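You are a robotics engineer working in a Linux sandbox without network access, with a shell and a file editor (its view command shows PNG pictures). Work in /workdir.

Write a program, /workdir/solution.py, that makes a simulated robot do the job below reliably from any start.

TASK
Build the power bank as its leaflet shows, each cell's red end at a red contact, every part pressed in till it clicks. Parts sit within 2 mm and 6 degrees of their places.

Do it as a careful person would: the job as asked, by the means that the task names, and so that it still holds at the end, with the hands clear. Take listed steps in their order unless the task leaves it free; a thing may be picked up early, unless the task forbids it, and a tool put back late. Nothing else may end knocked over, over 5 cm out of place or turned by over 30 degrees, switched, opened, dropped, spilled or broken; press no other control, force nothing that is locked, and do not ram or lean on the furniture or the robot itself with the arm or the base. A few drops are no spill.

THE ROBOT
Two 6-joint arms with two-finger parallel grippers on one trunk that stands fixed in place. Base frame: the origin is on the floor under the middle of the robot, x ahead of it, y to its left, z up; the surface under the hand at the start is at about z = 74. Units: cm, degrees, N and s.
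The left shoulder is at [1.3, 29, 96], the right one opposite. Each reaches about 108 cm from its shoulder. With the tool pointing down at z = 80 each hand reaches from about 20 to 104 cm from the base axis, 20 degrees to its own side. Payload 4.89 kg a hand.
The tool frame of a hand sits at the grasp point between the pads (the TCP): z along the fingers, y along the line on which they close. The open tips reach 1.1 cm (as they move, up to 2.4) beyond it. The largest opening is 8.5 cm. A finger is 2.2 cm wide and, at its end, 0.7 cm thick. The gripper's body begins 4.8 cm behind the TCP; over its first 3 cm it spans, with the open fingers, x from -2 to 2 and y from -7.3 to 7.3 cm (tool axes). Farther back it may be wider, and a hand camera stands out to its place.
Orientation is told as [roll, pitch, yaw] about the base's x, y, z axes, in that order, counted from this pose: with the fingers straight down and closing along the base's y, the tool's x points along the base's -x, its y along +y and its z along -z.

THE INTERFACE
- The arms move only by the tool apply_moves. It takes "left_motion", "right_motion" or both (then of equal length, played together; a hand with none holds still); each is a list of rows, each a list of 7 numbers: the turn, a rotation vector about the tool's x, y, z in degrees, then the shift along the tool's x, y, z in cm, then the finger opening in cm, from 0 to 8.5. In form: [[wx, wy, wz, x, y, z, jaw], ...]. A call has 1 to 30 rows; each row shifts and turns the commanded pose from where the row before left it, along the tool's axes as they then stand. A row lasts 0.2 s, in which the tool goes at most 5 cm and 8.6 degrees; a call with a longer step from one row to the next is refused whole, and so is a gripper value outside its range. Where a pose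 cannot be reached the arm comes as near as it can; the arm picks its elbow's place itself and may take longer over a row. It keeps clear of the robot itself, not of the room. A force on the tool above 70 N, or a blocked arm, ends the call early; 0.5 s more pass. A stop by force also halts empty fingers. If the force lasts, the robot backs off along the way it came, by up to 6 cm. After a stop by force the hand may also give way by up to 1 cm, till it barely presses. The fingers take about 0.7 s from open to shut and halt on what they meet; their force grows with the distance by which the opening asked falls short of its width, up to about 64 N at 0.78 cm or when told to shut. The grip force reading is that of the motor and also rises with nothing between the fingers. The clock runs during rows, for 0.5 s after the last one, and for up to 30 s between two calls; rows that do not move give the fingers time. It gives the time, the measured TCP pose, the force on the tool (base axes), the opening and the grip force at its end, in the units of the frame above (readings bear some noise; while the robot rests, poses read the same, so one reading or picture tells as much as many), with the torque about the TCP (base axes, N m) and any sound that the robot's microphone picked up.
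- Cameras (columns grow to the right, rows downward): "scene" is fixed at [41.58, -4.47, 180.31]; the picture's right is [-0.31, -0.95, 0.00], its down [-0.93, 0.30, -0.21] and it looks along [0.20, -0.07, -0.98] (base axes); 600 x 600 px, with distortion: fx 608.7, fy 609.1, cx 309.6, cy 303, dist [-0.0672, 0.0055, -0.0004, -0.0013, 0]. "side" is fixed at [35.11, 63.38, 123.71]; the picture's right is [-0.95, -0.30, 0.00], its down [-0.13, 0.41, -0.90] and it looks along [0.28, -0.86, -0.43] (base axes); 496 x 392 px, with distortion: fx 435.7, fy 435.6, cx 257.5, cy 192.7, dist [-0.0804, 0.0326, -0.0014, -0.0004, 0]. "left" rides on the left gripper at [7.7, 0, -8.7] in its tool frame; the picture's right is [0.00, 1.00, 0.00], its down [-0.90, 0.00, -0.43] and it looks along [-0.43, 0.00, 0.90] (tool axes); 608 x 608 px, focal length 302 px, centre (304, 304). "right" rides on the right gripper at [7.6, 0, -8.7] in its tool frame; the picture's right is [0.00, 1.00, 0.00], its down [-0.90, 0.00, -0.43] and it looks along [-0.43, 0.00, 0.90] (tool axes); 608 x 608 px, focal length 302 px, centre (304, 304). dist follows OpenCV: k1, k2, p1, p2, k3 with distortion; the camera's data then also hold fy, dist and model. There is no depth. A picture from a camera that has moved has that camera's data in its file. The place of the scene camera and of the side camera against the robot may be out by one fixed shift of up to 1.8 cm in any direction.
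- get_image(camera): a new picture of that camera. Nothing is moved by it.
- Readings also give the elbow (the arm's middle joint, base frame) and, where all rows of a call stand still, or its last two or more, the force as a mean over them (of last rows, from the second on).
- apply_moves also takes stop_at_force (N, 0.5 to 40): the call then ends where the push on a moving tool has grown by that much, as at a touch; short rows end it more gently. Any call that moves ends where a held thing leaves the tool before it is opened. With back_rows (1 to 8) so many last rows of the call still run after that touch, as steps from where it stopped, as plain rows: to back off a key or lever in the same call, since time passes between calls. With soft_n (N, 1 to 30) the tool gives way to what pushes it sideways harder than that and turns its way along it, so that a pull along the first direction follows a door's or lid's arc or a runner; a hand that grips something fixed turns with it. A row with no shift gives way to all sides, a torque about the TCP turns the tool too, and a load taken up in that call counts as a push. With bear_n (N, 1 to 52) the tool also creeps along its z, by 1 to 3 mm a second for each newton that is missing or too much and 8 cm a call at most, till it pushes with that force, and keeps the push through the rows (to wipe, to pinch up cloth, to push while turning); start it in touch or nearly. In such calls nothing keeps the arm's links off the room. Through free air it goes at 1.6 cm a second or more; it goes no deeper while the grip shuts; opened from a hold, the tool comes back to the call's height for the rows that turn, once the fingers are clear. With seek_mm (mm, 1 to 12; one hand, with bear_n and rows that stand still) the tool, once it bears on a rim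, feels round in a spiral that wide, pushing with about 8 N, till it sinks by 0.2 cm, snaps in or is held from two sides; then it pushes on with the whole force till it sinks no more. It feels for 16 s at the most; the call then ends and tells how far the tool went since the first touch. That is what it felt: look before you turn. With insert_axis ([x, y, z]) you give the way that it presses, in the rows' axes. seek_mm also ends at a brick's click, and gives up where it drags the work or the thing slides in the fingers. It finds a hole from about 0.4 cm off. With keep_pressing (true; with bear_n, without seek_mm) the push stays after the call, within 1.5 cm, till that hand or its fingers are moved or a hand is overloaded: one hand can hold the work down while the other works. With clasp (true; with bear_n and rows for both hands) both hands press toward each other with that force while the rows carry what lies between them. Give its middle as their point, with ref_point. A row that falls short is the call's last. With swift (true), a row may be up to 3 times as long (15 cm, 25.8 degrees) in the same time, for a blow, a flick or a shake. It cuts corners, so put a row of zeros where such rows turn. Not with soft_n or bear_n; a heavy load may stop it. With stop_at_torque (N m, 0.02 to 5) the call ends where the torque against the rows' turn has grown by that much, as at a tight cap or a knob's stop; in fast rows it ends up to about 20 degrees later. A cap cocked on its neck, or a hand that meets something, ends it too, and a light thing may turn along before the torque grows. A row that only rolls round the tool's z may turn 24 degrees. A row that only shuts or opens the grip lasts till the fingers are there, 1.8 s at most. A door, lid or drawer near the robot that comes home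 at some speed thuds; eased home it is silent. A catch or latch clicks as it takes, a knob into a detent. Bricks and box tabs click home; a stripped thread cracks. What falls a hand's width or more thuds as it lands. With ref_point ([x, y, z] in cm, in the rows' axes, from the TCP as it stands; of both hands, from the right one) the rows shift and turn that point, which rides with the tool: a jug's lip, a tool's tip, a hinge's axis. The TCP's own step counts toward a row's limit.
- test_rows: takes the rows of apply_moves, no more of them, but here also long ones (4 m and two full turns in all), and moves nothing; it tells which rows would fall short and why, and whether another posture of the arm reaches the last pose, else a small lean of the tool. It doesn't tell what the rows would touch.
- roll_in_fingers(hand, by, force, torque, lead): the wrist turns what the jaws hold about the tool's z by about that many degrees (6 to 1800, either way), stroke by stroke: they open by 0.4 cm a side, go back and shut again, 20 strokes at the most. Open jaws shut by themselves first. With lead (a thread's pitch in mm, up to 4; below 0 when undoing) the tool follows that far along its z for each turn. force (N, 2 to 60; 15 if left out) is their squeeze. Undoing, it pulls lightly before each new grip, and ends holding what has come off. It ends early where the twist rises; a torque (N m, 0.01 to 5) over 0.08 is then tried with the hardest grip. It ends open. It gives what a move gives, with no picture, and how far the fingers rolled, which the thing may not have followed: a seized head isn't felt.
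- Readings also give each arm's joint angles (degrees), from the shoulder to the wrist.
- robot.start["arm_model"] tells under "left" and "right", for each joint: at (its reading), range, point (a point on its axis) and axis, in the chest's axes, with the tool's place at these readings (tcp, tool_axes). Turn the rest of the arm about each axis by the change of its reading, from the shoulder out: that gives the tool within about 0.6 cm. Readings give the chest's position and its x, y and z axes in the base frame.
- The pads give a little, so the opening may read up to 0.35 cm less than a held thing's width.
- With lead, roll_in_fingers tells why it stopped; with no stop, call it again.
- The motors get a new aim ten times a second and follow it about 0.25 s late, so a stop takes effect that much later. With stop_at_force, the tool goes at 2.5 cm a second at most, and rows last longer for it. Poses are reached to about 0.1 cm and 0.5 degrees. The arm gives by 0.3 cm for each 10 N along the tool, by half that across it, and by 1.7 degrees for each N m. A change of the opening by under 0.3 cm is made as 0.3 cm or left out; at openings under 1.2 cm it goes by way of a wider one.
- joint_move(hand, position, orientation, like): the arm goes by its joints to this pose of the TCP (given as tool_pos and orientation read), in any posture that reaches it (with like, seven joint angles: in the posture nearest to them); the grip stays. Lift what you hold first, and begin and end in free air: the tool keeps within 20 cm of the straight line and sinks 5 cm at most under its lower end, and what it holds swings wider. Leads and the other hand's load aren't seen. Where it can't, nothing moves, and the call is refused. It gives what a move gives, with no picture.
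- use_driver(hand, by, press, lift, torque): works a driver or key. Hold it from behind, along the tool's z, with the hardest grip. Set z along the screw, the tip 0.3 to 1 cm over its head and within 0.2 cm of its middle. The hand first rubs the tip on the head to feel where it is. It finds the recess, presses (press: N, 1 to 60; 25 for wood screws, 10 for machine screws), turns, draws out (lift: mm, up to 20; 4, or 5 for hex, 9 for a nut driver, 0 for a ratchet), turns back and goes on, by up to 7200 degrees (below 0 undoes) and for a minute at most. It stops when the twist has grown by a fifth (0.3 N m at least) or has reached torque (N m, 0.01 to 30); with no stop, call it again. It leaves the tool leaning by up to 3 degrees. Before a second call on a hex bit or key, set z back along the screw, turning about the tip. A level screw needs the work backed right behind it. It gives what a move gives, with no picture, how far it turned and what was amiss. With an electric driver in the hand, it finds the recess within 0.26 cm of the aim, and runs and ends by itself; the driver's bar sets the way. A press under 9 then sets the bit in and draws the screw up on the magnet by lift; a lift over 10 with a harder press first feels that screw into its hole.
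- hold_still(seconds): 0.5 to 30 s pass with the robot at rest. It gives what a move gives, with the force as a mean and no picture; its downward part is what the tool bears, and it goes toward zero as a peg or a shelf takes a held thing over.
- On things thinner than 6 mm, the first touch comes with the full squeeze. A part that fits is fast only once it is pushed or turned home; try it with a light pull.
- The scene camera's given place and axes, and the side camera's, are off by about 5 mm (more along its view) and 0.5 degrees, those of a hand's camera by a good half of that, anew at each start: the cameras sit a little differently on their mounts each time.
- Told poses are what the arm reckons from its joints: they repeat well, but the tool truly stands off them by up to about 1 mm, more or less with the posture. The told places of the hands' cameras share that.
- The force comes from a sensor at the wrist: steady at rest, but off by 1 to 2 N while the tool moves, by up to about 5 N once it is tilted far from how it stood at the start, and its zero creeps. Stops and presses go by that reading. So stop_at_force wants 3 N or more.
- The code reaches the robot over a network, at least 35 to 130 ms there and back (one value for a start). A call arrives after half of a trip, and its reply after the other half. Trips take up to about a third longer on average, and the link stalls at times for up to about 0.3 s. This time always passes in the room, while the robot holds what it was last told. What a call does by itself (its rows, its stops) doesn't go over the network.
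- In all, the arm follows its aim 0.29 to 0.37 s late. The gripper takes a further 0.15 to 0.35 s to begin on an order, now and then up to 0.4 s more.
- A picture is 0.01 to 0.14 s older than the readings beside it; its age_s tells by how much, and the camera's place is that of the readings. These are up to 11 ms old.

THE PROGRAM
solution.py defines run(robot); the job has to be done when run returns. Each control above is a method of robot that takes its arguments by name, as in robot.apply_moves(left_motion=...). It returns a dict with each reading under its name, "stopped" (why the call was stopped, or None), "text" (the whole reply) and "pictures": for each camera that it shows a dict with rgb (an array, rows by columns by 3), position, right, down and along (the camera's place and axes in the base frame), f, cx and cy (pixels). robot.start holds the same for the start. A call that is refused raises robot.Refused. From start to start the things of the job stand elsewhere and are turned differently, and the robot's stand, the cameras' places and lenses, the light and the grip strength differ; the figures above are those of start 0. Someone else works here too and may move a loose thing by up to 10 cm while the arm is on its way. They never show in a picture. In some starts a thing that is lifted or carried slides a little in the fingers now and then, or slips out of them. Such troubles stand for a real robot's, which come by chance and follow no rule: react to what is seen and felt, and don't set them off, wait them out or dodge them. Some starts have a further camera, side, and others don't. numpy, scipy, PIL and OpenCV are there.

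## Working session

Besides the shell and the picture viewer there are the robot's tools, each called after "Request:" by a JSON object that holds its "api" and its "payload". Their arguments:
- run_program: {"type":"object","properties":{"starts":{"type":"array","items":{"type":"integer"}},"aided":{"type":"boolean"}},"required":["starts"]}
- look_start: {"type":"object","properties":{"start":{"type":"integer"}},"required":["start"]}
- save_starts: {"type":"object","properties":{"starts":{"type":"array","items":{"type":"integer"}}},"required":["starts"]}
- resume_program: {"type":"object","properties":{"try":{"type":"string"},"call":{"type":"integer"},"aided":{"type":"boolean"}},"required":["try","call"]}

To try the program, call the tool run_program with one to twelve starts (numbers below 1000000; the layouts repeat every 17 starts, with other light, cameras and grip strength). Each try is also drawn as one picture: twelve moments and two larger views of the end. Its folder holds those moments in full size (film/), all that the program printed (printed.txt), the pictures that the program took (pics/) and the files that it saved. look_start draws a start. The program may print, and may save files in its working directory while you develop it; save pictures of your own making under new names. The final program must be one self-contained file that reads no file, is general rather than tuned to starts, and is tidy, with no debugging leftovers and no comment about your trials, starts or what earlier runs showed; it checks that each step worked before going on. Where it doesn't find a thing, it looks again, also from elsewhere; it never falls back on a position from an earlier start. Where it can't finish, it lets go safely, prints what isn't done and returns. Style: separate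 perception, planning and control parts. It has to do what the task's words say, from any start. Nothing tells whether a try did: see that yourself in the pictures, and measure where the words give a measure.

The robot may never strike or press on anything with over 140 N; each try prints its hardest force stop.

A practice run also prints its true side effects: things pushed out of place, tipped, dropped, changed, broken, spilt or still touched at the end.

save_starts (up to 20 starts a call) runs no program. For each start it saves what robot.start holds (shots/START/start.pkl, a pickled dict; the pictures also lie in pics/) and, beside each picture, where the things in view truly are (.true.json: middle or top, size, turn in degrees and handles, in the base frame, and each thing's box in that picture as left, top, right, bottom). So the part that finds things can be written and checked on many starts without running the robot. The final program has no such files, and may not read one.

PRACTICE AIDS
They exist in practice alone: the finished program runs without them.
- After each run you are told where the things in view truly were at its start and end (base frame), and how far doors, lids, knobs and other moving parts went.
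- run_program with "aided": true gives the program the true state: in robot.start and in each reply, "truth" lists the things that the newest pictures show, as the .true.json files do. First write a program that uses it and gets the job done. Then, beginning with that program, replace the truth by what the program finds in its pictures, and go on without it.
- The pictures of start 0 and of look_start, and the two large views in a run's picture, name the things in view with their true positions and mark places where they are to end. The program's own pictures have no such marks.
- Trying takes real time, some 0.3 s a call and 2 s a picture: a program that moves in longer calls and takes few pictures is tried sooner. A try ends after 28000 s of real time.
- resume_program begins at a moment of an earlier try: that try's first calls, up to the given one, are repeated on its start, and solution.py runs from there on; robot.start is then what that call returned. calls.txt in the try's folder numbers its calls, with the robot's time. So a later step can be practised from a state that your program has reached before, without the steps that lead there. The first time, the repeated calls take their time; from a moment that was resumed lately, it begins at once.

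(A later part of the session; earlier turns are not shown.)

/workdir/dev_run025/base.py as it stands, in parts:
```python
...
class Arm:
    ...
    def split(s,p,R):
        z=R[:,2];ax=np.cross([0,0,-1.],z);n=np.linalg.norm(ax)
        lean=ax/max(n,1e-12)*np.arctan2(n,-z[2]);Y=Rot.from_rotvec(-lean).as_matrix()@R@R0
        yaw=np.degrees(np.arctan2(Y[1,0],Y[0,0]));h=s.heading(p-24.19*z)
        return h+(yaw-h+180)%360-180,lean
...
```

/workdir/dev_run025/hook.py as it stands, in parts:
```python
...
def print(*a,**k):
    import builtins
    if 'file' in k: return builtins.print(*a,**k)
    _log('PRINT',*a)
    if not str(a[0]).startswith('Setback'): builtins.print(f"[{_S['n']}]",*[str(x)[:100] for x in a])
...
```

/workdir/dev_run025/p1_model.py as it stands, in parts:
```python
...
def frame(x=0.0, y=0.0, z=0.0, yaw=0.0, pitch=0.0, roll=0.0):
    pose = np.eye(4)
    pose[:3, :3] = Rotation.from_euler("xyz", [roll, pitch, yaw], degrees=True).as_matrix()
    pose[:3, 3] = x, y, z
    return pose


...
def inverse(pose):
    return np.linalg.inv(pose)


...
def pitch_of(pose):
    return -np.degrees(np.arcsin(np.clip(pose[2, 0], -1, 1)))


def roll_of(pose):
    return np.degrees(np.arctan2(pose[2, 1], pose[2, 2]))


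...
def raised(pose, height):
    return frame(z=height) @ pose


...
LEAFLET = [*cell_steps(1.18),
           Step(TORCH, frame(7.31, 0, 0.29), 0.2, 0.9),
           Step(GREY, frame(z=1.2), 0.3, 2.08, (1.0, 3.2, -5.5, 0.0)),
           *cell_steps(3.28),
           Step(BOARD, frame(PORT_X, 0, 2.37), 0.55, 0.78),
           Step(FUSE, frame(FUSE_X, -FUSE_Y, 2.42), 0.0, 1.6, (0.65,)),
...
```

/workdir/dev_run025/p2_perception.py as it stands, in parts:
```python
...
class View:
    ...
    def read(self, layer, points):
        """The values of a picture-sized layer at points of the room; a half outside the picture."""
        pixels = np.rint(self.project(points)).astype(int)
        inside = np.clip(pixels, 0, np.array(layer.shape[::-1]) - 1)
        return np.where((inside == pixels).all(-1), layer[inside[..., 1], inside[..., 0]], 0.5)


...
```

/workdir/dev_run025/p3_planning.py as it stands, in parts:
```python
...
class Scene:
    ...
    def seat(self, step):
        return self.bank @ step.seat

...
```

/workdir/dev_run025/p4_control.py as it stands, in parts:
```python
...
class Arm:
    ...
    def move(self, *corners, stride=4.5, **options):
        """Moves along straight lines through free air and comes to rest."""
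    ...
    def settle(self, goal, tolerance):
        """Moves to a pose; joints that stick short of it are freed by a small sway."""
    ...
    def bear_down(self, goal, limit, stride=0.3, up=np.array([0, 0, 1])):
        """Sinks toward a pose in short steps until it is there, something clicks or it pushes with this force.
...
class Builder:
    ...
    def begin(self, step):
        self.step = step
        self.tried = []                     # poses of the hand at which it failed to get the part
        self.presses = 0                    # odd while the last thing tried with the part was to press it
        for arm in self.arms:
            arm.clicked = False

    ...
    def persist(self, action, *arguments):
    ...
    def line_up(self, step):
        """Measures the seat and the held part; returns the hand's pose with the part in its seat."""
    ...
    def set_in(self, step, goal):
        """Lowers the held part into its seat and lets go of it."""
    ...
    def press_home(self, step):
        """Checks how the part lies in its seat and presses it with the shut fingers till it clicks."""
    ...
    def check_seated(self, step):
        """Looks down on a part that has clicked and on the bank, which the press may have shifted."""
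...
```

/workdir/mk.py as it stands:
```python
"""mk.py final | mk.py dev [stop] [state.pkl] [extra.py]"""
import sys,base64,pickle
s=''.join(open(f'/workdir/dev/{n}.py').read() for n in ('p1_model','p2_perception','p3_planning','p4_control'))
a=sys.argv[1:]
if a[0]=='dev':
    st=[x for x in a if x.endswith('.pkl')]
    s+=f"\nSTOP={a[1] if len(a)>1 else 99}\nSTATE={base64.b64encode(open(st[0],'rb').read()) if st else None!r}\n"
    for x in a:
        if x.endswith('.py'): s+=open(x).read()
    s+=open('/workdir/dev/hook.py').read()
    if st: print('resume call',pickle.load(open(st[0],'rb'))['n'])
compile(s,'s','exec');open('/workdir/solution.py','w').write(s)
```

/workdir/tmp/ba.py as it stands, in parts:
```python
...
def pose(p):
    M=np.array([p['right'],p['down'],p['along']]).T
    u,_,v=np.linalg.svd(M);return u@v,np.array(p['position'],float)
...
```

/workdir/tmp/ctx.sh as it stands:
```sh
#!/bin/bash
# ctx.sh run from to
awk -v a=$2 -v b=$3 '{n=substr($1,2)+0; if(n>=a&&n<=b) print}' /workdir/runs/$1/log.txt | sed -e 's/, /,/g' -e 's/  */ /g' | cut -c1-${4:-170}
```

```bash
cd /workdir; tmp/ctx.sh 025_start21 907 990 150 | grep -v "^\[[0-9]*\] [rl] [0-9]* .*,-\?[0-2]\.[0-9]*\] w" | head -60; echo; grep -n "===== 14" runs/025_start21/log.txt; grep -h "click\|snap" runs/025_start21/log.txt | tail -8 | cut -c1-170
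```

```text
[907] r 1 [56.95,-17.84,81.0] [0.6,0.4,-90.8] tip 4.67 F [-3.1,-0.7,37.6] w 0.0 52.8 
[908] r 1 [56.97,-17.84,80.98] [0.8,0.5,-90.8] tip 4.65 F [-1.8,-0.3,41.9] w 0.0 52.2 
[909] r 1 [56.99,-17.83,80.97] [0.9,0.5,-90.8] tip 4.64 F [-3.6,-0.9,49.3] w 0.0 53.4 
[910] r 1 [57.0,-17.83,80.97] [1.1,0.6,-90.8] tip 4.64 F [-2.8,-0.1,55.8] w 0.0 53.4 
[913] fit top cover [913] (56.98,-17.86,77.48) y-90.8 p0.5 r0.1 [0.86] err [-0.02 0.04 0.03] 0.2 tilt 1 
[918] r 1 [56.86,-22.35,80.97] [0.1,0.3,-90.8] tip 4.64 F [-0.5,0.2,8.2] w 0.0 52.6 
[919] r 1 [56.86,-22.35,80.95] [0.3,0.3,-90.8] tip 4.62 F [-0.1,0.6,14.5] w 0.0 52.7 
[920] r 1 [56.86,-22.36,80.93] [0.5,0.4,-90.8] tip 4.60 F [0.7,1.5,21.5] w 0.0 52.8 
[921] r 1 [56.86,-22.36,80.92] [0.6,0.4,-90.8] tip 4.59 F [0.3,-1.2,28.8] w 0.0 52.9 
[922] r 1 [56.84,-22.36,80.91] [0.7,0.4,-90.8] tip 4.58 F [-1.3,-1.9,36.1] w 0.0 53.0 
[923] r 1 [56.85,-22.35,80.9] [0.9,0.5,-90.8] tip 4.57 F [-1.2,-1.3,43.1] w 0.0 52.8 
[924] r 1 [56.86,-22.34,80.9] [1.0,0.5,-90.8] tip 4.57 F [-2.0,-1.4,47.7] w 0.0 52.6 
[925] r 1 [56.86,-22.34,80.89] [1.2,0.6,-90.8] tip 4.56 F [-1.5,-0.6,54.3] w 0.0 53.2 
[928] fit top cover [928] (57.02,-17.82,77.41) y-90.8 p0.5 r-0.0 [0.85] err [-0.08 -0.02 -0.04] 0.2 tilt 1 
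[932] r 1 [56.99,-11.94,81.15] [0.0,0.1,-90.9] tip 4.82 F [0.2,0.0,4.8] w 0.0 52.8 
[933] r 1 [57.01,-11.92,81.13] [0.1,0.0,-90.9] tip 4.80 F [-1.2,-3.5,12.5] w 0.0 52.9 
[934] r 1 [57.04,-11.89,81.11] [0.2,0.0,-90.9] tip 4.78 F [-2.5,-3.9,19.0] w 0.0 52.9 
[935] r 1 [57.05,-11.86,81.09] [0.4,0.1,-90.9] tip 4.76 F [-1.8,-3.8,25.9] w 0.0 52.8 
[936] r 1 [57.07,-11.82,81.09] [0.5,0.1,-90.9] tip 4.76 F [-1.9,-6.0,31.1] w 0.0 52.4 
[937] r 1 [57.08,-11.81,81.08] [0.6,0.3,-91.0] tip 4.75 F [-1.7,-3.6,37.4] w 0.0 52.8 
[938] r 1 [57.09,-11.78,81.04] [0.8,0.3,-91.0] tip 4.71 F [-1.2,-3.5,43.8] w 0.0 52.8 
[939] r 1 [57.09,-11.76,81.03] [1.0,0.3,-91.0] tip 4.70 F [-0.6,-3.1,50.1] w 0.0 53.0 
[940] r 1 [57.08,-11.76,81.02] [1.3,0.5,-91.0] tip 4.69 F [0.8,0.5,55.5] w 0.0 52.8 
[943] fit top cover [943] (57.11,-17.43,77.40) y-90.8 p0.1 r0.1 [0.81] err [-0.09 0.27 -0.05] 0.2 tilt 1 
[943] PRINT Setback: the top cover does not lie ready in its seat
[954] fit grey middle shell [950,952,954] (57.03,-17.97,74.75) y-91.1 p-0.0 r0.0 [0.15 0.27 0.23] err [-0.18 -0.27 -0.46] -0.1 tilt 0 
[954] fit grey middle shell [950,952,954] (56.65,-18.46,74.02) y-91.2 p-0.0 r-0.0 [0.15 0.26 0.22] err [-0.55 -0.76 -1.19] -0.2 tilt 0 
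[954] sight grey middle shell 950 
[954] sight grey middle shell 952 
[954] sight grey middle shell 954 
[954] FIND top cover [950,952,954] 5s 1.77 [ 57.1 -17.6 78.1] t0 err [-0.09 0.06 -0.03] 0.3 tilt 1
[960] FIND top cover [956,958,960] 5s 1.79 [ 57.1 -17.6 78.1] t0 err [-0.09 0.06 -0.03] 0.3 tilt 1
[961] SEIZE top cover (57.13,-15.22,79.88) y-90.7 p-12.0 r0.0 w5.10 grazes False doubt 0.4
[965] fit grey middle shell [965] (56.87,-18.11,75.17) y-91.4 p-0.0 r0.0 [0.] err [-0.33 -0.51 -0.04] -0.4 tilt 0 
[965] fit grey middle shell [965] (56.86,-17.04,75.17) y-91.3 p-0.0 r0.0 [0.67] err [-0.34 0.56 -0.04] -0.3 tilt 0 
[967] fit top cover [967] (64.30,-17.01,78.58) y-91.2 p0.5 r-0.2 [0.67] err [ 0. 0.18 -0.07] -0.2 tilt 1 inhand (1.60,-0.02,-2.96) y-0.0 p12.4 r-0.1
[969] fit top cover [969] (49.33,-16.65,78.57) y-91.6 p0.6 r-0.0 [0.69] err [-0.07 0.25 -0.08] 0.4 tilt 1 inhand (1.60,-0.05,-2.97) y-0.1 p12.5 r-0.0
[969] fit grey middle shell [967,969] (57.10,-16.94,75.16) y-91.0 p-0.0 r-0.1 [0.54 0.58] err [-0.1 0.66 -0.05] 0.0 tilt 0 
[969] fit grey middle shell [967,969] (57.09,-17.67,75.16) y-91.0 p-0.1 r-0.1 [0.76 0.81] err [-0.11 -0.06 -0.05] 0.0 tilt 0 
[973] r 1 [57.19,-15.5,80.24] [0.1,-12.7,-91.1] tip 4.21 F [0.3,-0.6,4.4] w 5.08 18.1 
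[974] r 1 [57.2,-15.45,80.22] [0.1,-12.8,-91.1] tip 4.19 F [0.8,-1.7,6.1] w 5.08 17.6 
[978] fit top cover [978] (57.10,-17.84,77.64) y-91.2 p2.1 r-0.0 [0.85] err [-0.1 0.03 -0.11] -0.2 tilt 3 
[981] r 2 [57.07,-17.63,81.38] [0.1,-0.3,-90.7] tip 5.05 F [-0.5,0.7,4.4] w 0.0 52.9 
[982] r 1 [57.1,-17.63,81.33] [0.1,-0.1,-90.7] tip 5.00 F [-2.7,1.1,10.1] w 0.0 52.8 
[983] r 1 [57.12,-17.64,81.0] [0.1,-0.3,-90.8] tip 4.67 F [-1.6,-0.3,10.1] w 0.0 52.6 
[984] r 1 [57.12,-17.64,80.98] [0.3,-0.3,-90.8] tip 4.65 F [-0.8,0.6,14.6] w 0.0 52.6 
[985] r 1 [57.11,-17.66,80.87] [0.3,-0.3,-90.8] tip 4.54 F [-1.9,0.2,19.6] w 0.0 52.6 snap 
[988] fit top cover [988] (57.14,-17.63,77.22) y-90.9 p-0.0 r-0.0 [0.87] err [-0.06 -0.03 -0.13] 0.1 tilt 0 
[988] fit top cover [988] (57.14,-17.63,77.22) y-91.0 p-0.0 r-0.0 [0.87] err [-0.06 -0.03 -0.13] 0.0 tilt 0 
[988] fit top cover [988] (57.14,-17.63,77.22) y-91.0 p-0.0 r-0.0 [0.87] err [-0.06 -0.03 -0.13] 0.0 tilt 0 
[988] ===== 15 window pane t=1403.9
[990] sight window pane 990 0.86 (78.87,-26.40,75.30) y82. | 0.12 (83.49,-23.07,75.30) y4.

702:[607] ===== 14 top cover t=830.6
[521] l 1 [56.97, -25.59, 79.4] [0.7, -0.2, -89.8] tip 3.07 F [-1.3, 2.1, 33.3] w 0.0 52.7 snap 
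[545] r 1 [56.2, -24.29, 80.04] [0.2, 0.3, -89.5] tip 3.70 F [0.3, 1.4, 20.3] w 1.08 63.0 snap 
[576] r 1 [58.05, -24.29, 80.11] [0.3, 0.0, -89.4] tip 3.77 F [0.0, -1.6, 17.1] w 1.08 62.4 snap 
[604] r 1 [56.21, -25.6, 80.32] [-0.1, 0.1, -90.3] tip 3.99 F [-2.1, -2.4, 10.9] w 0.0 52.4 snap 
[985] r 1 [57.11, -17.66, 80.87] [0.3, -0.3, -90.8] tip 4.54 F [-1.9, 0.2, 19.6] w 0.0 52.6 snap 
[1013] r 1 [56.46, -25.16, 80.92] [0.4, 0.1, -91.0] tip 4.59 F [-2.9, -2.1, 29.7] w 0.0 52.7 snap 
[1039] r 1 [58.63, -25.21, 81.45] [0.5, 0.1, -90.6] tip 5.12 F [-2.3, 0.5, 21.6] w 0.0 52.8 snap 
[1043] PRINT The power bank is built; every part clicked in.
```

```bash
cd /workdir; tmp/ctx.sh 025_start21 607 720 150 | grep -v "^\[[0-9]*\] [rl] [0-9]* .*,-\?[0-2]\.[0-9]*\] w" | head -70
```

```text
[607] fit grey middle shell [607] (56.85,-18.03,75.15) y-90.2 p0.0 r-0.0 [0.72] err [-0.05 0.07 -0.06] -0.2 tilt 0 
[607] fit grey middle shell [607] (56.85,-18.03,75.15) y-90.2 p0.0 r-0.0 [0.72] err [-0.05 0.07 -0.06] -0.2 tilt 0 
[607] fit display [607] (56.24,-25.48,77.10) y-90.2 p-0.0 r0.0 [0.93] err [-0.06 0.02 -0.05] -0.2 tilt 0 
[607] ===== 14 top cover t=830.6
[609] fit top cover [609] (69.05,-49.74,73.98) y-16.4 p-0.0 r0.0 [0.69] err [-0.15 0.06 0.03] -0.4 tilt 0 
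[615] sight top cover 615 0.86 (69.59,-39.03,73.98) y-16
[617] fit top cover [615,617] (69.62,-39.02,73.90) y-16.2 p0.1 r0.5 [0.86 0.84] err [-0.08 -0.02 -0.05] -0.2 tilt 0 
[617] SEIZE top cover (69.62,-39.02,76.38) y-16.2 p-0.0 r0.0 w5.10 grazes False doubt 0.4
[622] fit top cover [622] (64.37,-18.02,78.52) y-90.0 p0.6 r-0.4 [0.83] err [-0.03 0.07 -0.13] -0.0 tilt 1 inhand (-0.06,-0.04,-2.44) y-0.1 p0.3 r0.0
[624] fit top cover [624] (49.36,-18.04,78.48) y-90.0 p0.2 r-0.2 [0.83] err [-0.04 0.06 -0.07] -0.0 tilt 0 inhand (-0.03,-0.00,-2.47) y-0.1 p0.4 r-0.0
[624] fit grey middle shell [622,624] (56.86,-18.05,75.18) y-90.1 p-0.0 r-0.1 [0.84 0.86] err [-0.03 0.05 -0.03] -0.1 tilt 0 
[624] fit grey middle shell [622,624] (56.86,-18.05,75.18) y-90.1 p-0.0 r-0.1 [0.84 0.86] err [-0.03 0.05 -0.03] -0.1 tilt 0 
[631] fit top cover [631] (56.85,-18.04,77.45) y-90.0 p0.5 r-0.1 [0.85] err [-0.05 0.05 0. ] 0.0 tilt 1 
[635] r 1 [56.85,-18.11,81.1] [0.0,0.1,-90.3] tip 4.77 F [0.3,0.1,4.8] w 0.0 52.6 
[636] r 1 [56.87,-18.1,81.03] [0.1,0.1,-90.3] tip 4.70 F [-0.9,-0.6,9.9] w 0.0 52.5 
[637] r 1 [56.88,-18.08,81.01] [0.2,0.0,-90.3] tip 4.68 F [-1.8,-2.7,17.1] w 0.0 53.0 
[638] r 1 [56.9,-18.06,81.0] [0.2,0.0,-90.3] tip 4.67 F [-3.3,-3.8,24.5] w 0.0 53.0 
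[639] r 1 [56.93,-18.03,80.99] [0.3,0.1,-90.3] tip 4.66 F [-3.4,-3.7,31.1] w 0.0 52.6 
[640] r 1 [56.94,-18.01,80.98] [0.5,0.2,-90.3] tip 4.65 F [-3.3,-3.7,36.1] w 0.0 53.0 
[641] r 1 [56.96,-18.01,80.97] [0.6,0.4,-90.3] tip 4.64 F [-3.9,-1.0,42.8] w 0.0 52.9 
[642] r 1 [56.97,-18.01,80.96] [0.8,0.4,-90.3] tip 4.63 F [-3.5,-0.7,49.1] w 0.0 53.6 
[645] fit top cover [645] (57.01,-17.96,77.46) y-89.9 p0.5 r-0.1 [0.85] err [-0.09 0.03 0.01] 0.1 tilt 1 
[650] r 1 [56.88,-22.56,80.97] [0.1,0.3,-90.2] tip 4.64 F [-0.4,-0.2,8.0] w 0.0 53.1 
[651] r 1 [56.9,-22.56,80.96] [0.1,0.3,-90.2] tip 4.63 F [-2.1,-0.7,14.8] w 0.0 52.4 
[652] r 1 [56.91,-22.56,80.94] [0.3,0.4,-90.2] tip 4.61 F [-1.6,-0.4,21.6] w 0.0 52.8 
[653] r 1 [56.93,-22.56,80.93] [0.3,0.4,-90.1] tip 4.60 F [-3.0,-0.6,29.0] w 0.0 52.7 
[654] r 1 [56.93,-22.56,80.91] [0.5,0.5,-90.1] tip 4.58 F [-2.5,0.1,35.7] w 0.0 52.6 
[655] r 1 [56.93,-22.55,80.9] [0.7,0.5,-90.1] tip 4.57 F [-0.8,-1.6,42.4] w 0.0 53.3 
[656] r 1 [56.95,-22.55,80.89] [0.7,0.5,-90.1] tip 4.56 F [-2.2,-2.2,49.7] w 0.0 52.9 
[659] fit top cover [659] (57.09,-17.93,77.40) y-89.9 p0.5 r-0.1 [0.86] err [-0.01 -0.04 -0.05] 0.1 tilt 1 
[663] r 1 [56.89,-12.05,81.15] [-0.1,0.1,-90.1] tip 4.82 F [0.0,-0.4,5.8] w 0.0 52.7 
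[664] r 1 [56.91,-12.04,81.13] [-0.1,0.1,-90.1] tip 4.80 F [-1.6,-1.1,12.0] w 0.0 53.3 
[665] r 1 [56.92,-12.03,81.11] [0.1,0.1,-90.2] tip 4.78 F [-1.6,-1.0,18.8] w 0.0 52.6 
[666] r 1 [56.95,-12.06,81.09] [0.1,0.2,-90.2] tip 4.76 F [-2.3,-1.4,23.5] w 0.0 53.0 
[667] r 1 [56.96,-12.06,81.08] [0.3,0.3,-90.2] tip 4.75 F [-2.1,-0.7,30.0] w 0.0 52.5 
[668] r 1 [56.97,-12.05,81.07] [0.5,0.4,-90.2] tip 4.74 F [-1.0,-0.2,36.5] w 0.0 52.3 
[669] r 1 [56.98,-12.05,81.06] [0.6,0.4,-90.2] tip 4.73 F [-2.6,-1.3,43.8] w 0.0 53.1 
[670] r 1 [56.98,-12.03,81.05] [0.8,0.4,-90.3] tip 4.72 F [-1.4,-3.2,49.8] w 0.0 52.9 
[671] r 1 [56.99,-12.02,81.04] [1.0,0.4,-90.3] tip 4.71 F [-1.0,-3.0,56.0] w 0.0 52.5 
[674] fit top cover [674] (57.18,-17.62,77.41) y-89.7 p0.1 r0.1 [0.82] err [-0.02 0.27 -0.04] 0.3 tilt 1 
[674] PRINT Setback: the top cover does not lie ready in its seat
[685] fit grey middle shell [681,683,685] (56.97,-18.27,75.01) y-89.3 p0.0 r0.0 [0.13 0.21 0.22] err [-0.33 -0.37 -0.2 ] 0.7 tilt 0 
[685] fit grey middle shell [681,683,685] (56.06,-18.68,74.62) y-89.9 p0.0 r-0.0 [0.16 0.19 0.32] err [-1.24 -0.78 -0.59] 0.1 tilt 0 
[685] sight grey middle shell 681 
[685] sight grey middle shell 683 
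[685] sight grey middle shell 685 
[685] FIND top cover [681,683,685] 5s 1.75 [ 57.2 -17.9 78.1] t0 err [-0.04 0.05 -0.04] 0.3 tilt 1
[691] FIND top cover [687,689,691] 5s 1.79 [ 57.2 -17.8 78.1] t0 err [-0.04 0.07 -0.04] 0.3 tilt 1
[692] SEIZE top cover (57.16,-17.83,79.83) y-89.7 p-0.0 r0.0 w5.10 grazes False doubt 0.4
[696] fit grey middle shell [696] (56.86,-18.05,75.18) y-90.1 p-0.0 r0.0 [0.] err [-0.34 -0.15 -0.03] -0.1 tilt 0 
[696] fit grey middle shell [696] (56.86,-18.05,75.18) y-90.1 p-0.0 r0.0 [0.] err [-0.34 -0.15 -0.03] -0.1 tilt 0 
[698] PRINT Setback: the bank comes up with the top cover
[709] fit grey middle shell [705,707,709] (56.92,-18.25,75.01) y-89.7 p0.0 r0.0 [0.14 0.22 0.24] err [-0.28 -0.35 -0.2 ] 0.3 tilt 0 
[709] fit grey middle shell [705,707,709] (56.48,-19.07,73.67) y-90.4 p-0.0 r0.0 [0.22 0.21 0.3 ] err [-0.72 -1.17 -1.54] -0.4 tilt 0 
[709] sight grey middle shell 705 
[709] sight grey middle shell 707 
[709] sight grey middle shell 709 
[709] FIND top cover [705,707,709] 6s 1.75 [ 57.1 -17.8 78.1] t0 err [-0.07 0.06 -0.04] 0.1 tilt 1
[715] FIND top cover [711,713,715] 5s 1.77 [ 57.1 -17.8 78.1] t0 err [-0.08 0.06 -0.03] 0.1 tilt 1
[716] SEIZE top cover (57.12,-15.84,79.85) y-89.9 p-0.0 r0.0 w5.10 grazes False doubt 0.4
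[720] fit grey middle shell [720] (56.86,-18.05,75.18) y-90.1 p-0.0 r0.0 [0.] err [-0.34 -0.15 -0.03] 0.9 tilt 0 
[720] fit grey middle shell [720] (56.86,-18.05,75.18) y-90.1 p-0.0 r0.0 [0.] err [-0.34 -0.15 -0.03] 0.9 tilt 0 
```

```bash
cd /workdir; cat > tmp/shells.py <<'E'
import re,sys,glob
import numpy as np
for step,name in ((5,'grey middle shell'),(14,'top cover')):
  print(name)
  for d in sorted(glob.glob('runs/0[12]*_start*')):
    try: L=open(d+'/log.txt').read().split('\n')
    except: continue
    on=False;out=[];bank=None;F=0
    for l in L:
        if '=====' in l:
            on=f'===== {step} ' in l;continue
        if not on: continue
        m=re.search(r'fit (.*?) \[(.*?)\] \((.*?),(.*?),(.*?)\) y(\S+) p(\S+) r(\S+) \[(.*?)\]',l)
        if m:
            x,y,z,yaw,p,r=map(float,m.groups()[2:8])
            if m[1]!=name and ',' in m[2] and 'shell' in m[1]: bank=(x,y,z,yaw)
            if m[1]==name and 'inhand' not in l and ',' not in m[2] and bank and np.hypot(x-bank[0],y-bank[1])<1.5:
                c,s=np.cos(np.radians(bank[3])),np.sin(np.radians(bank[3]))
                s_=f'[u{(x-bank[0])*c+(y-bank[1])*s:+.2f} v{-(x-bank[0])*s+(y-bank[1])*c:+.2f} z{z-bank[2]-(1.2 if step==5 else 2.08):+.2f} y{yaw-bank[3]:+.1f} p{p:+.1f} r{r:+.1f}]'
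                if not out or 'SNAP' not in out[-1]:
                    if F: out.append(f'max{F:.0f}');F=0
                    out.append(s_)
        m=re.search(r'tip (\S+) F \[.*?,.*?, (.*?)\] w 0.0',l)
        if m and float(m[2])>3:
            if 'snap' in l: out.append(f'SNAP {F:.0f}->{float(m[2]):.0f} tip{m[1]}');F=0
            else: F=max(F,float(m[2]))
    if out: print(' ',d[5:],' '.join(out[:5]),'...'+out[-1] if len(out)>5 else '')
E
python3 tmp/shells.py
```

```text
grey middle shell
  016_start0 [u+0.03 v-0.04 z+0.05 y-0.1 p-0.0 r+0.3] SNAP 11->17 tip3.23 
  016_start1 [u+0.01 v+0.01 z+0.12 y+0.0 p-0.1 r-0.0] SNAP 17->22 tip3.20 
  016_start16 [u-0.03 v-0.01 z+0.12 y-0.1 p+0.0 r+0.0] SNAP 20->25 tip3.19 
  016_start3 [u+0.03 v-0.02 z+0.23 y-0.3 p+0.5 r+0.2] max65 [u-0.06 v-0.00 z+0.11 y-0.2 p-0.2 r+0.1] SNAP 25->31 tip3.19 
  016_start6 [u+0.02 v+0.03 z+0.20 y+0.1 p+0.7 r+0.4] max58 [u+0.01 v-0.03 z+0.12 y-0.1 p-0.0 r+0.2] SNAP 15->20 tip3.17 
  017_start2 [u+0.00 v-0.02 z+0.20 y-0.1 p+0.5 r+0.0] SNAP 16->20 tip3.25 
  017_start3 [u-0.03 v+0.03 z+0.12 y+0.1 p-0.1 r+0.3] SNAP 28->35 tip3.24 
  017_start4 [u-0.00 v-0.02 z+0.11 y+0.0 p+0.0 r-0.1] SNAP 21->27 tip3.26 
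  017_start5 [u+0.03 v+0.01 z+0.21 y+0.1 p+0.5 r+0.1] max55 [u-0.02 v+0.13 z+0.21 y-0.1 p+0.5 r-0.1] max53 [u-0.05 v+0.15 z+0.17 y-0.2 p+0.4 r+0.2] ...SNAP 30->35 tip3.24
  017_start7 [u+0.00 v-0.02 z+0.10 y+0.1 p-0.1 r+0.1] SNAP 21->31 tip3.26 
  017_start8 [u+0.01 v-0.01 z+0.11 y+0.0 p+0.0 r+0.1] SNAP 18->24 tip3.30 
  020_start10 [u+0.02 v+0.03 z+0.18 y-0.2 p+0.4 r+0.3] max54 [u-0.05 v+0.12 z+0.17 y-0.2 p+0.3 r+0.0] max56 [u-0.11 v+0.21 z+0.16 y-0.2 p+0.3 r+0.1] ...SNAP 16->22 tip3.07
  020_start11 [u-0.01 v+0.02 z+0.10 y-0.1 p-0.1 r-0.2] SNAP 15->21 tip3.25 
  020_start12 [u-0.01 v+0.02 z+0.17 y-0.2 p+0.4 r+0.1] SNAP 16->21 tip3.23 
  020_start14 [u+0.01 v+0.03 z+0.09 y+0.2 p+0.1 r-0.1] SNAP 22->26 tip3.25 
  020_start15 [u+0.04 v+0.01 z+0.21 y+0.0 p+0.6 r+0.4] max53 [u-0.02 v+0.14 z+0.21 y-0.1 p+0.5 r+0.0] SNAP 29->37 tip3.18 
  020_start2 [u-0.00 v-0.02 z+0.14 y-0.2 p-0.1 r+0.0] SNAP 15->21 tip3.26 
  020_start4 [u-0.01 v+0.01 z+0.11 y-0.1 p-0.0 r+0.0] SNAP 22->27 tip3.27 
  020_start9 [u+0.01 v+0.00 z+0.10 y-0.1 p+0.0 r-0.0] SNAP 18->25 tip3.32 
  022_start14 [u-0.02 v-0.01 z+0.19 y+0.3 p+0.5 r+0.4] SNAP 28->34 tip3.25 
  025_start17 [u-0.01 v-0.01 z+0.12 y+0.1 p-0.0 r+0.1] SNAP 16->21 tip3.28 
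  025_start18 [u-0.02 v+0.02 z+0.11 y-0.1 p-0.1 r-0.2] SNAP 10->14 tip3.28 
  025_start19 [u+0.05 v-0.01 z+0.18 y-0.2 p+0.4 r-0.4] max52 [u-0.05 v+0.02 z+0.19 y+0.1 p+0.4 r+0.2] max53 [u-0.13 v+0.07 z+0.17 y+0.0 p+0.5 r+0.4] ...SNAP 18->21 tip3.23
  025_start20 [u-0.02 v-0.03 z+0.12 y-0.2 p-0.1 r-0.1] SNAP 24->29 tip3.21 
  025_start21 [u-0.01 v-0.02 z+0.12 y+0.1 p-0.1 r+0.0] SNAP 21->27 tip3.17 
  025_start22 [u+0.03 v-0.02 z+0.19 y+0.0 p+0.6 r+0.2] SNAP 24->29 tip3.24 
  025_start23 [u-0.03 v+0.01 z+0.09 y+0.1 p-0.3 r+0.3] SNAP 29->35 tip3.20 
  025_start24 [u+0.00 v+0.01 z+0.09 y-0.1 p-0.1 r+0.1] SNAP 22->27 tip3.24 
top cover
  016_start0 [u+0.00 v-0.02 z+0.07 y-0.1 p+0.2 r-0.1] SNAP 8->14 tip4.58 
  016_start1 [u-0.17 v-0.02 z+0.21 y+0.6 p+0.2 r-0.2] SNAP 10->15 tip4.51 
  016_start16 [u-0.03 v+0.01 z+0.13 y+0.1 p+0.3 r+0.0] SNAP 13->17 tip4.53 
  016_start3 [u-0.07 v-0.06 z+0.11 y+0.0 p-0.1 r-0.1] SNAP 15->21 tip4.53 
  016_start6 [u-0.21 v+0.02 z+0.14 y+0.0 p-0.3 r-0.1] SNAP 13->19 tip4.54 
  017_start3 [u+0.03 v-0.00 z+0.07 y+0.0 p-0.0 r-0.1] SNAP 17->22 tip4.60 
  017_start5 [u-0.04 v+0.01 z+0.12 y+0.1 p+0.1 r-0.0] SNAP 10->16 tip4.59 
  017_start7 [u+0.02 v-0.05 z+0.44 y-0.1 p+1.7 r+0.1] max56 [u-0.09 v+0.05 z+0.20 y-0.2 p+0.6 r+0.1] SNAP 21->28 tip4.58 
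  017_start8 [u+0.05 v-0.01 z+0.18 y-0.2 p+0.7 r-0.1] SNAP 10->17 tip4.61 
  020_start11 [u-0.02 v+0.02 z+0.06 y+0.1 p+0.4 r+0.0] SNAP 8->13 tip4.62 
  020_start15 [u-0.07 v+0.04 z+0.11 y+0.1 p+0.0 r-0.1] SNAP 14->19 tip4.53 
  020_start2 [u+0.00 v+0.02 z+0.13 y+0.1 p+0.1 r+0.0] SNAP 18->21 tip4.60 
  020_start9 [u-0.03 v-0.01 z+0.08 y+0.0 p+0.3 r+0.0] SNAP 10->16 tip4.66 
  022_start14 [u-0.01 v+0.03 z+0.14 y+0.1 p+0.2 r+0.2] SNAP 10->14 tip4.62 
  025_start17 [u-0.03 v-0.01 z+0.11 y-0.1 p+0.2 r+0.2] SNAP 9->13 tip4.63 
  025_start18 [u-0.02 v+0.03 z+0.09 y+0.0 p+0.2 r-0.3] SNAP 16->22 tip4.60 
  025_start19 [u-0.03 v-0.03 z+0.12 y-0.2 p-0.1 r+0.1] SNAP 16->22 tip4.56 
  025_start20 [u-0.02 v-0.00 z+0.10 y+0.0 p+0.1 r-0.0] SNAP 16->21 tip4.55 
  025_start21 [u-0.01 v-0.01 z+0.19 y+0.1 p+0.5 r-0.1] max49 [u-0.09 v+0.15 z+0.20 y+0.2 p+0.5 r-0.1] max50 [u-0.12 v+0.23 z+0.14 y+0.2 p+0.5 r-0.1] ...SNAP 15->20 tip4.54
  025_start22 [u-0.01 v-0.00 z+0.11 y-0.2 p+0.2 r+0.0] SNAP 16->22 tip4.59 
  025_start23 [u-0.00 v+0.01 z+0.12 y+0.0 p+0.1 r-0.1] SNAP 16->21 tip4.55 
  025_start24 [u+0.13 v+0.00 z+0.11 y-0.1 p+0.2 r-0.0] SNAP 15->20 tip4.58 
```

```bash
cd /workdir; cat > dev/x3.py <<'E'

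def EXP(b):
    step=next(s for s in LEAFLET if s not in b.scene.done);b.begin(step);sc=b.scene
    b.persist(b.take,step.part,sc.seat(step));arm=b.arm
    for batch in (((-0.05,0),(0.0,0),(0.05,0),(0.1,0),(0.2,0)),((-0.1,0),(-0.15,0),(-0.2,0),(-0.3,0)),((-0.08,0.05),(-0.08,-0.05),(-0.08,0.1),(-0.08,-0.1))):
        goal=b.line_up(step)
        for du,dv in batch:
            g=frame(*sc.bank[:3,:2]@(du,dv))@goal
            arm.settle(raised(g,0.7),0.03)
            arm.move(raised(g,0.5))
            h=arm.bear_down(raised(g,-0.1),4,0.12)
            off=inverse(sc.seat(step))@arm.pose@arm.grip
            print('EXP',du,dv,'h',round(h-0.1,2),np.round(off[:3,3],2),round(pitch_of(off),1),round(roll_of(off),1),np.round(arm.force,1))
            arm.move(raised(g,0.9),stride=0.5)
    goal=b.line_up(step)
    b.set_in(step,frame(*sc.bank[:3,:2]@(-0.15,0))@goal)
    b.press_home(step);b.check_seated(step)
E
python3 mk.py dev 99 runs/025_start21/state5.pkl dev/x3.py
```

```text
resume call 234
```

Request:
{"api": "resume_program", "payload": {"try": "025_start21", "call": 234, "aided": true}}

```text
start 21: the program ran to its end; ended at 519 s after 176 calls; force stops 0; side effects: none; picture: runs/026_start21/film.png
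truly, at the start (base frame, cm): white bottom shell middle [58.5, -13.2, 74.7], turned -13.0 degrees; grey middle shell middle [43.0, -18.7, 75.2], turned 100.0 degrees; torch module middle [73.4, -9.4, 75.7], turned -98.0 degrees; green control board middle [76.2, -14.8, 75.8], turned -84.0 degrees; charge display middle [79.0, -9.4, 75.7], turned -80.0 degrees; red blade fuse middle [79.0, -19.8, 75.4], turned -90.0 degrees; red blade fuse middle [73.4, -19.8, 75.4], turned -90.0 degrees; teal top cover middle [69.2, -49.8, 74.6], turned -16.0 degrees; smoked window pane middle [79.0, -26.4, 75.4], turned -97.0 degrees; orange power button middle [66.6, -27.1, 74.6], turned -59.0 degrees; green lithium cell middle [53.6, 11.2, 74.9], turned 96.0 degrees; green lithium cell middle [66.7, 11.7, 75.4], turned 90.0 degrees; green lithium cell middle [63.7, 18.7, 74.9], turned 20.0 degrees; green lithium cell middle [80.0, 11.3, 75.2], turned -164.0 degrees; green lithium cell middle [49.7, -3.0, 74.9], turned 141.0 degrees; green lithium cell middle [66.7, 0.6, 75.4], turned 93.0 degrees
truly, at the end (base frame, cm): white bottom shell middle [57.1, -17.7, 74.7], turned -90.0 degrees; grey middle shell middle [57.1, -17.7, 76.4], turned -90.0 degrees; torch module middle [57.1, -25.0, 74.7], turned -90.0 degrees; green control board middle [76.2, -14.8, 75.8], turned -84.0 degrees; charge display middle [79.0, -9.4, 75.7], turned -80.0 degrees; red blade fuse middle [79.0, -19.8, 75.4], turned -90.0 degrees; red blade fuse middle [73.4, -19.8, 75.4], turned -90.0 degrees; teal top cover middle [69.2, -49.8, 74.6], turned -16.0 degrees; smoked window pane middle [79.0, -26.4, 75.4], turned -97.0 degrees; orange power button middle [66.6, -27.1, 74.6], turned -59.0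 degrees; green lithium cell middle [53.6, 11.2, 74.9], turned 96.0 degrees; green lithium cell middle [66.7, 11.7, 75.4], turned 90.0 degrees; green lithium cell middle [63.7, 18.7, 74.9], turned 20.0 degrees; green lithium cell middle [80.0, 11.3, 75.2], turned -164.0 degrees; green lithium cell middle [58.2, -19.1, 75.2], turned -90.0 degrees; green lithium cell middle [56.0, -19.1, 75.2], turned -90.0 degrees
[254] EXP -0.05 0 h 0.13 [-0.02 -0.01  0.13] -0.1 0.1 [0.  0.  5.4]
[262] EXP 0.0 0 h 0.12 [-0.03 -0.02  0.12] -0.1 0.1 [-0.2 -0.4  5.3]
[269] EXP 0.05 0 h 0.19 [0.01 0.02 0.19] 0.3 -0.1 [-0.5 -0.9  5.2]
[278] EXP 0.1 0 h 0.13 [0.13 0.03 0.13] -0.3 0.1 [-0.5  0.3  5.3]
[287] EXP 0.2 0 h 0.09 [0.25 0.01 0.09] -0.2 0.1 [-0.7 -0.1  5.4]
[299] EXP -0.1 0 h 0.17 [-0.13  0.    0.17] 0.3 -0.0 [-0.5 -0.6  4.8]
[314] EXP -0.15 0 h 0.19 [-0.13  0.05  0.19] 0.2 -0.0 [-0.4 -0.6  4.5]
[326] EXP -0.2 0 h 0.12 [-0.17  0.    0.12] -0.3 -0.0 [0.  0.3 5.3]
[335] EXP -0.3 0 h 0.2 [-0.3  -0.03  0.2 ] 0.2 -0.0 [-0.3 -0.7  4.9]
[347] EXP -0.08 0.05 h 0.22 [-0.1   0.05  0.22] 0.6 0.1 [-0.6 -1.   5. ]
[362] EXP -0.08 -0.05 h 0.13 [-0.1  -0.04  0.13] -0.1 0.0 [-0.6 -0.1  5.3]
[377] EXP -0.08 0.1 h 0.14 [-0.08  0.11  0.14] 0.1 0.1 [-0.6 -0.2  5.7]
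[384] EXP -0.08 -0.1 h 0.3 [-0.05 -0.13  0.3 ] 0.1 0.1 [-0.9 -0.5  5.3]
[410] Not fitted: cell, cell, cell, cell, control board, fuse, fuse, display, top cover, window pane, powe
```

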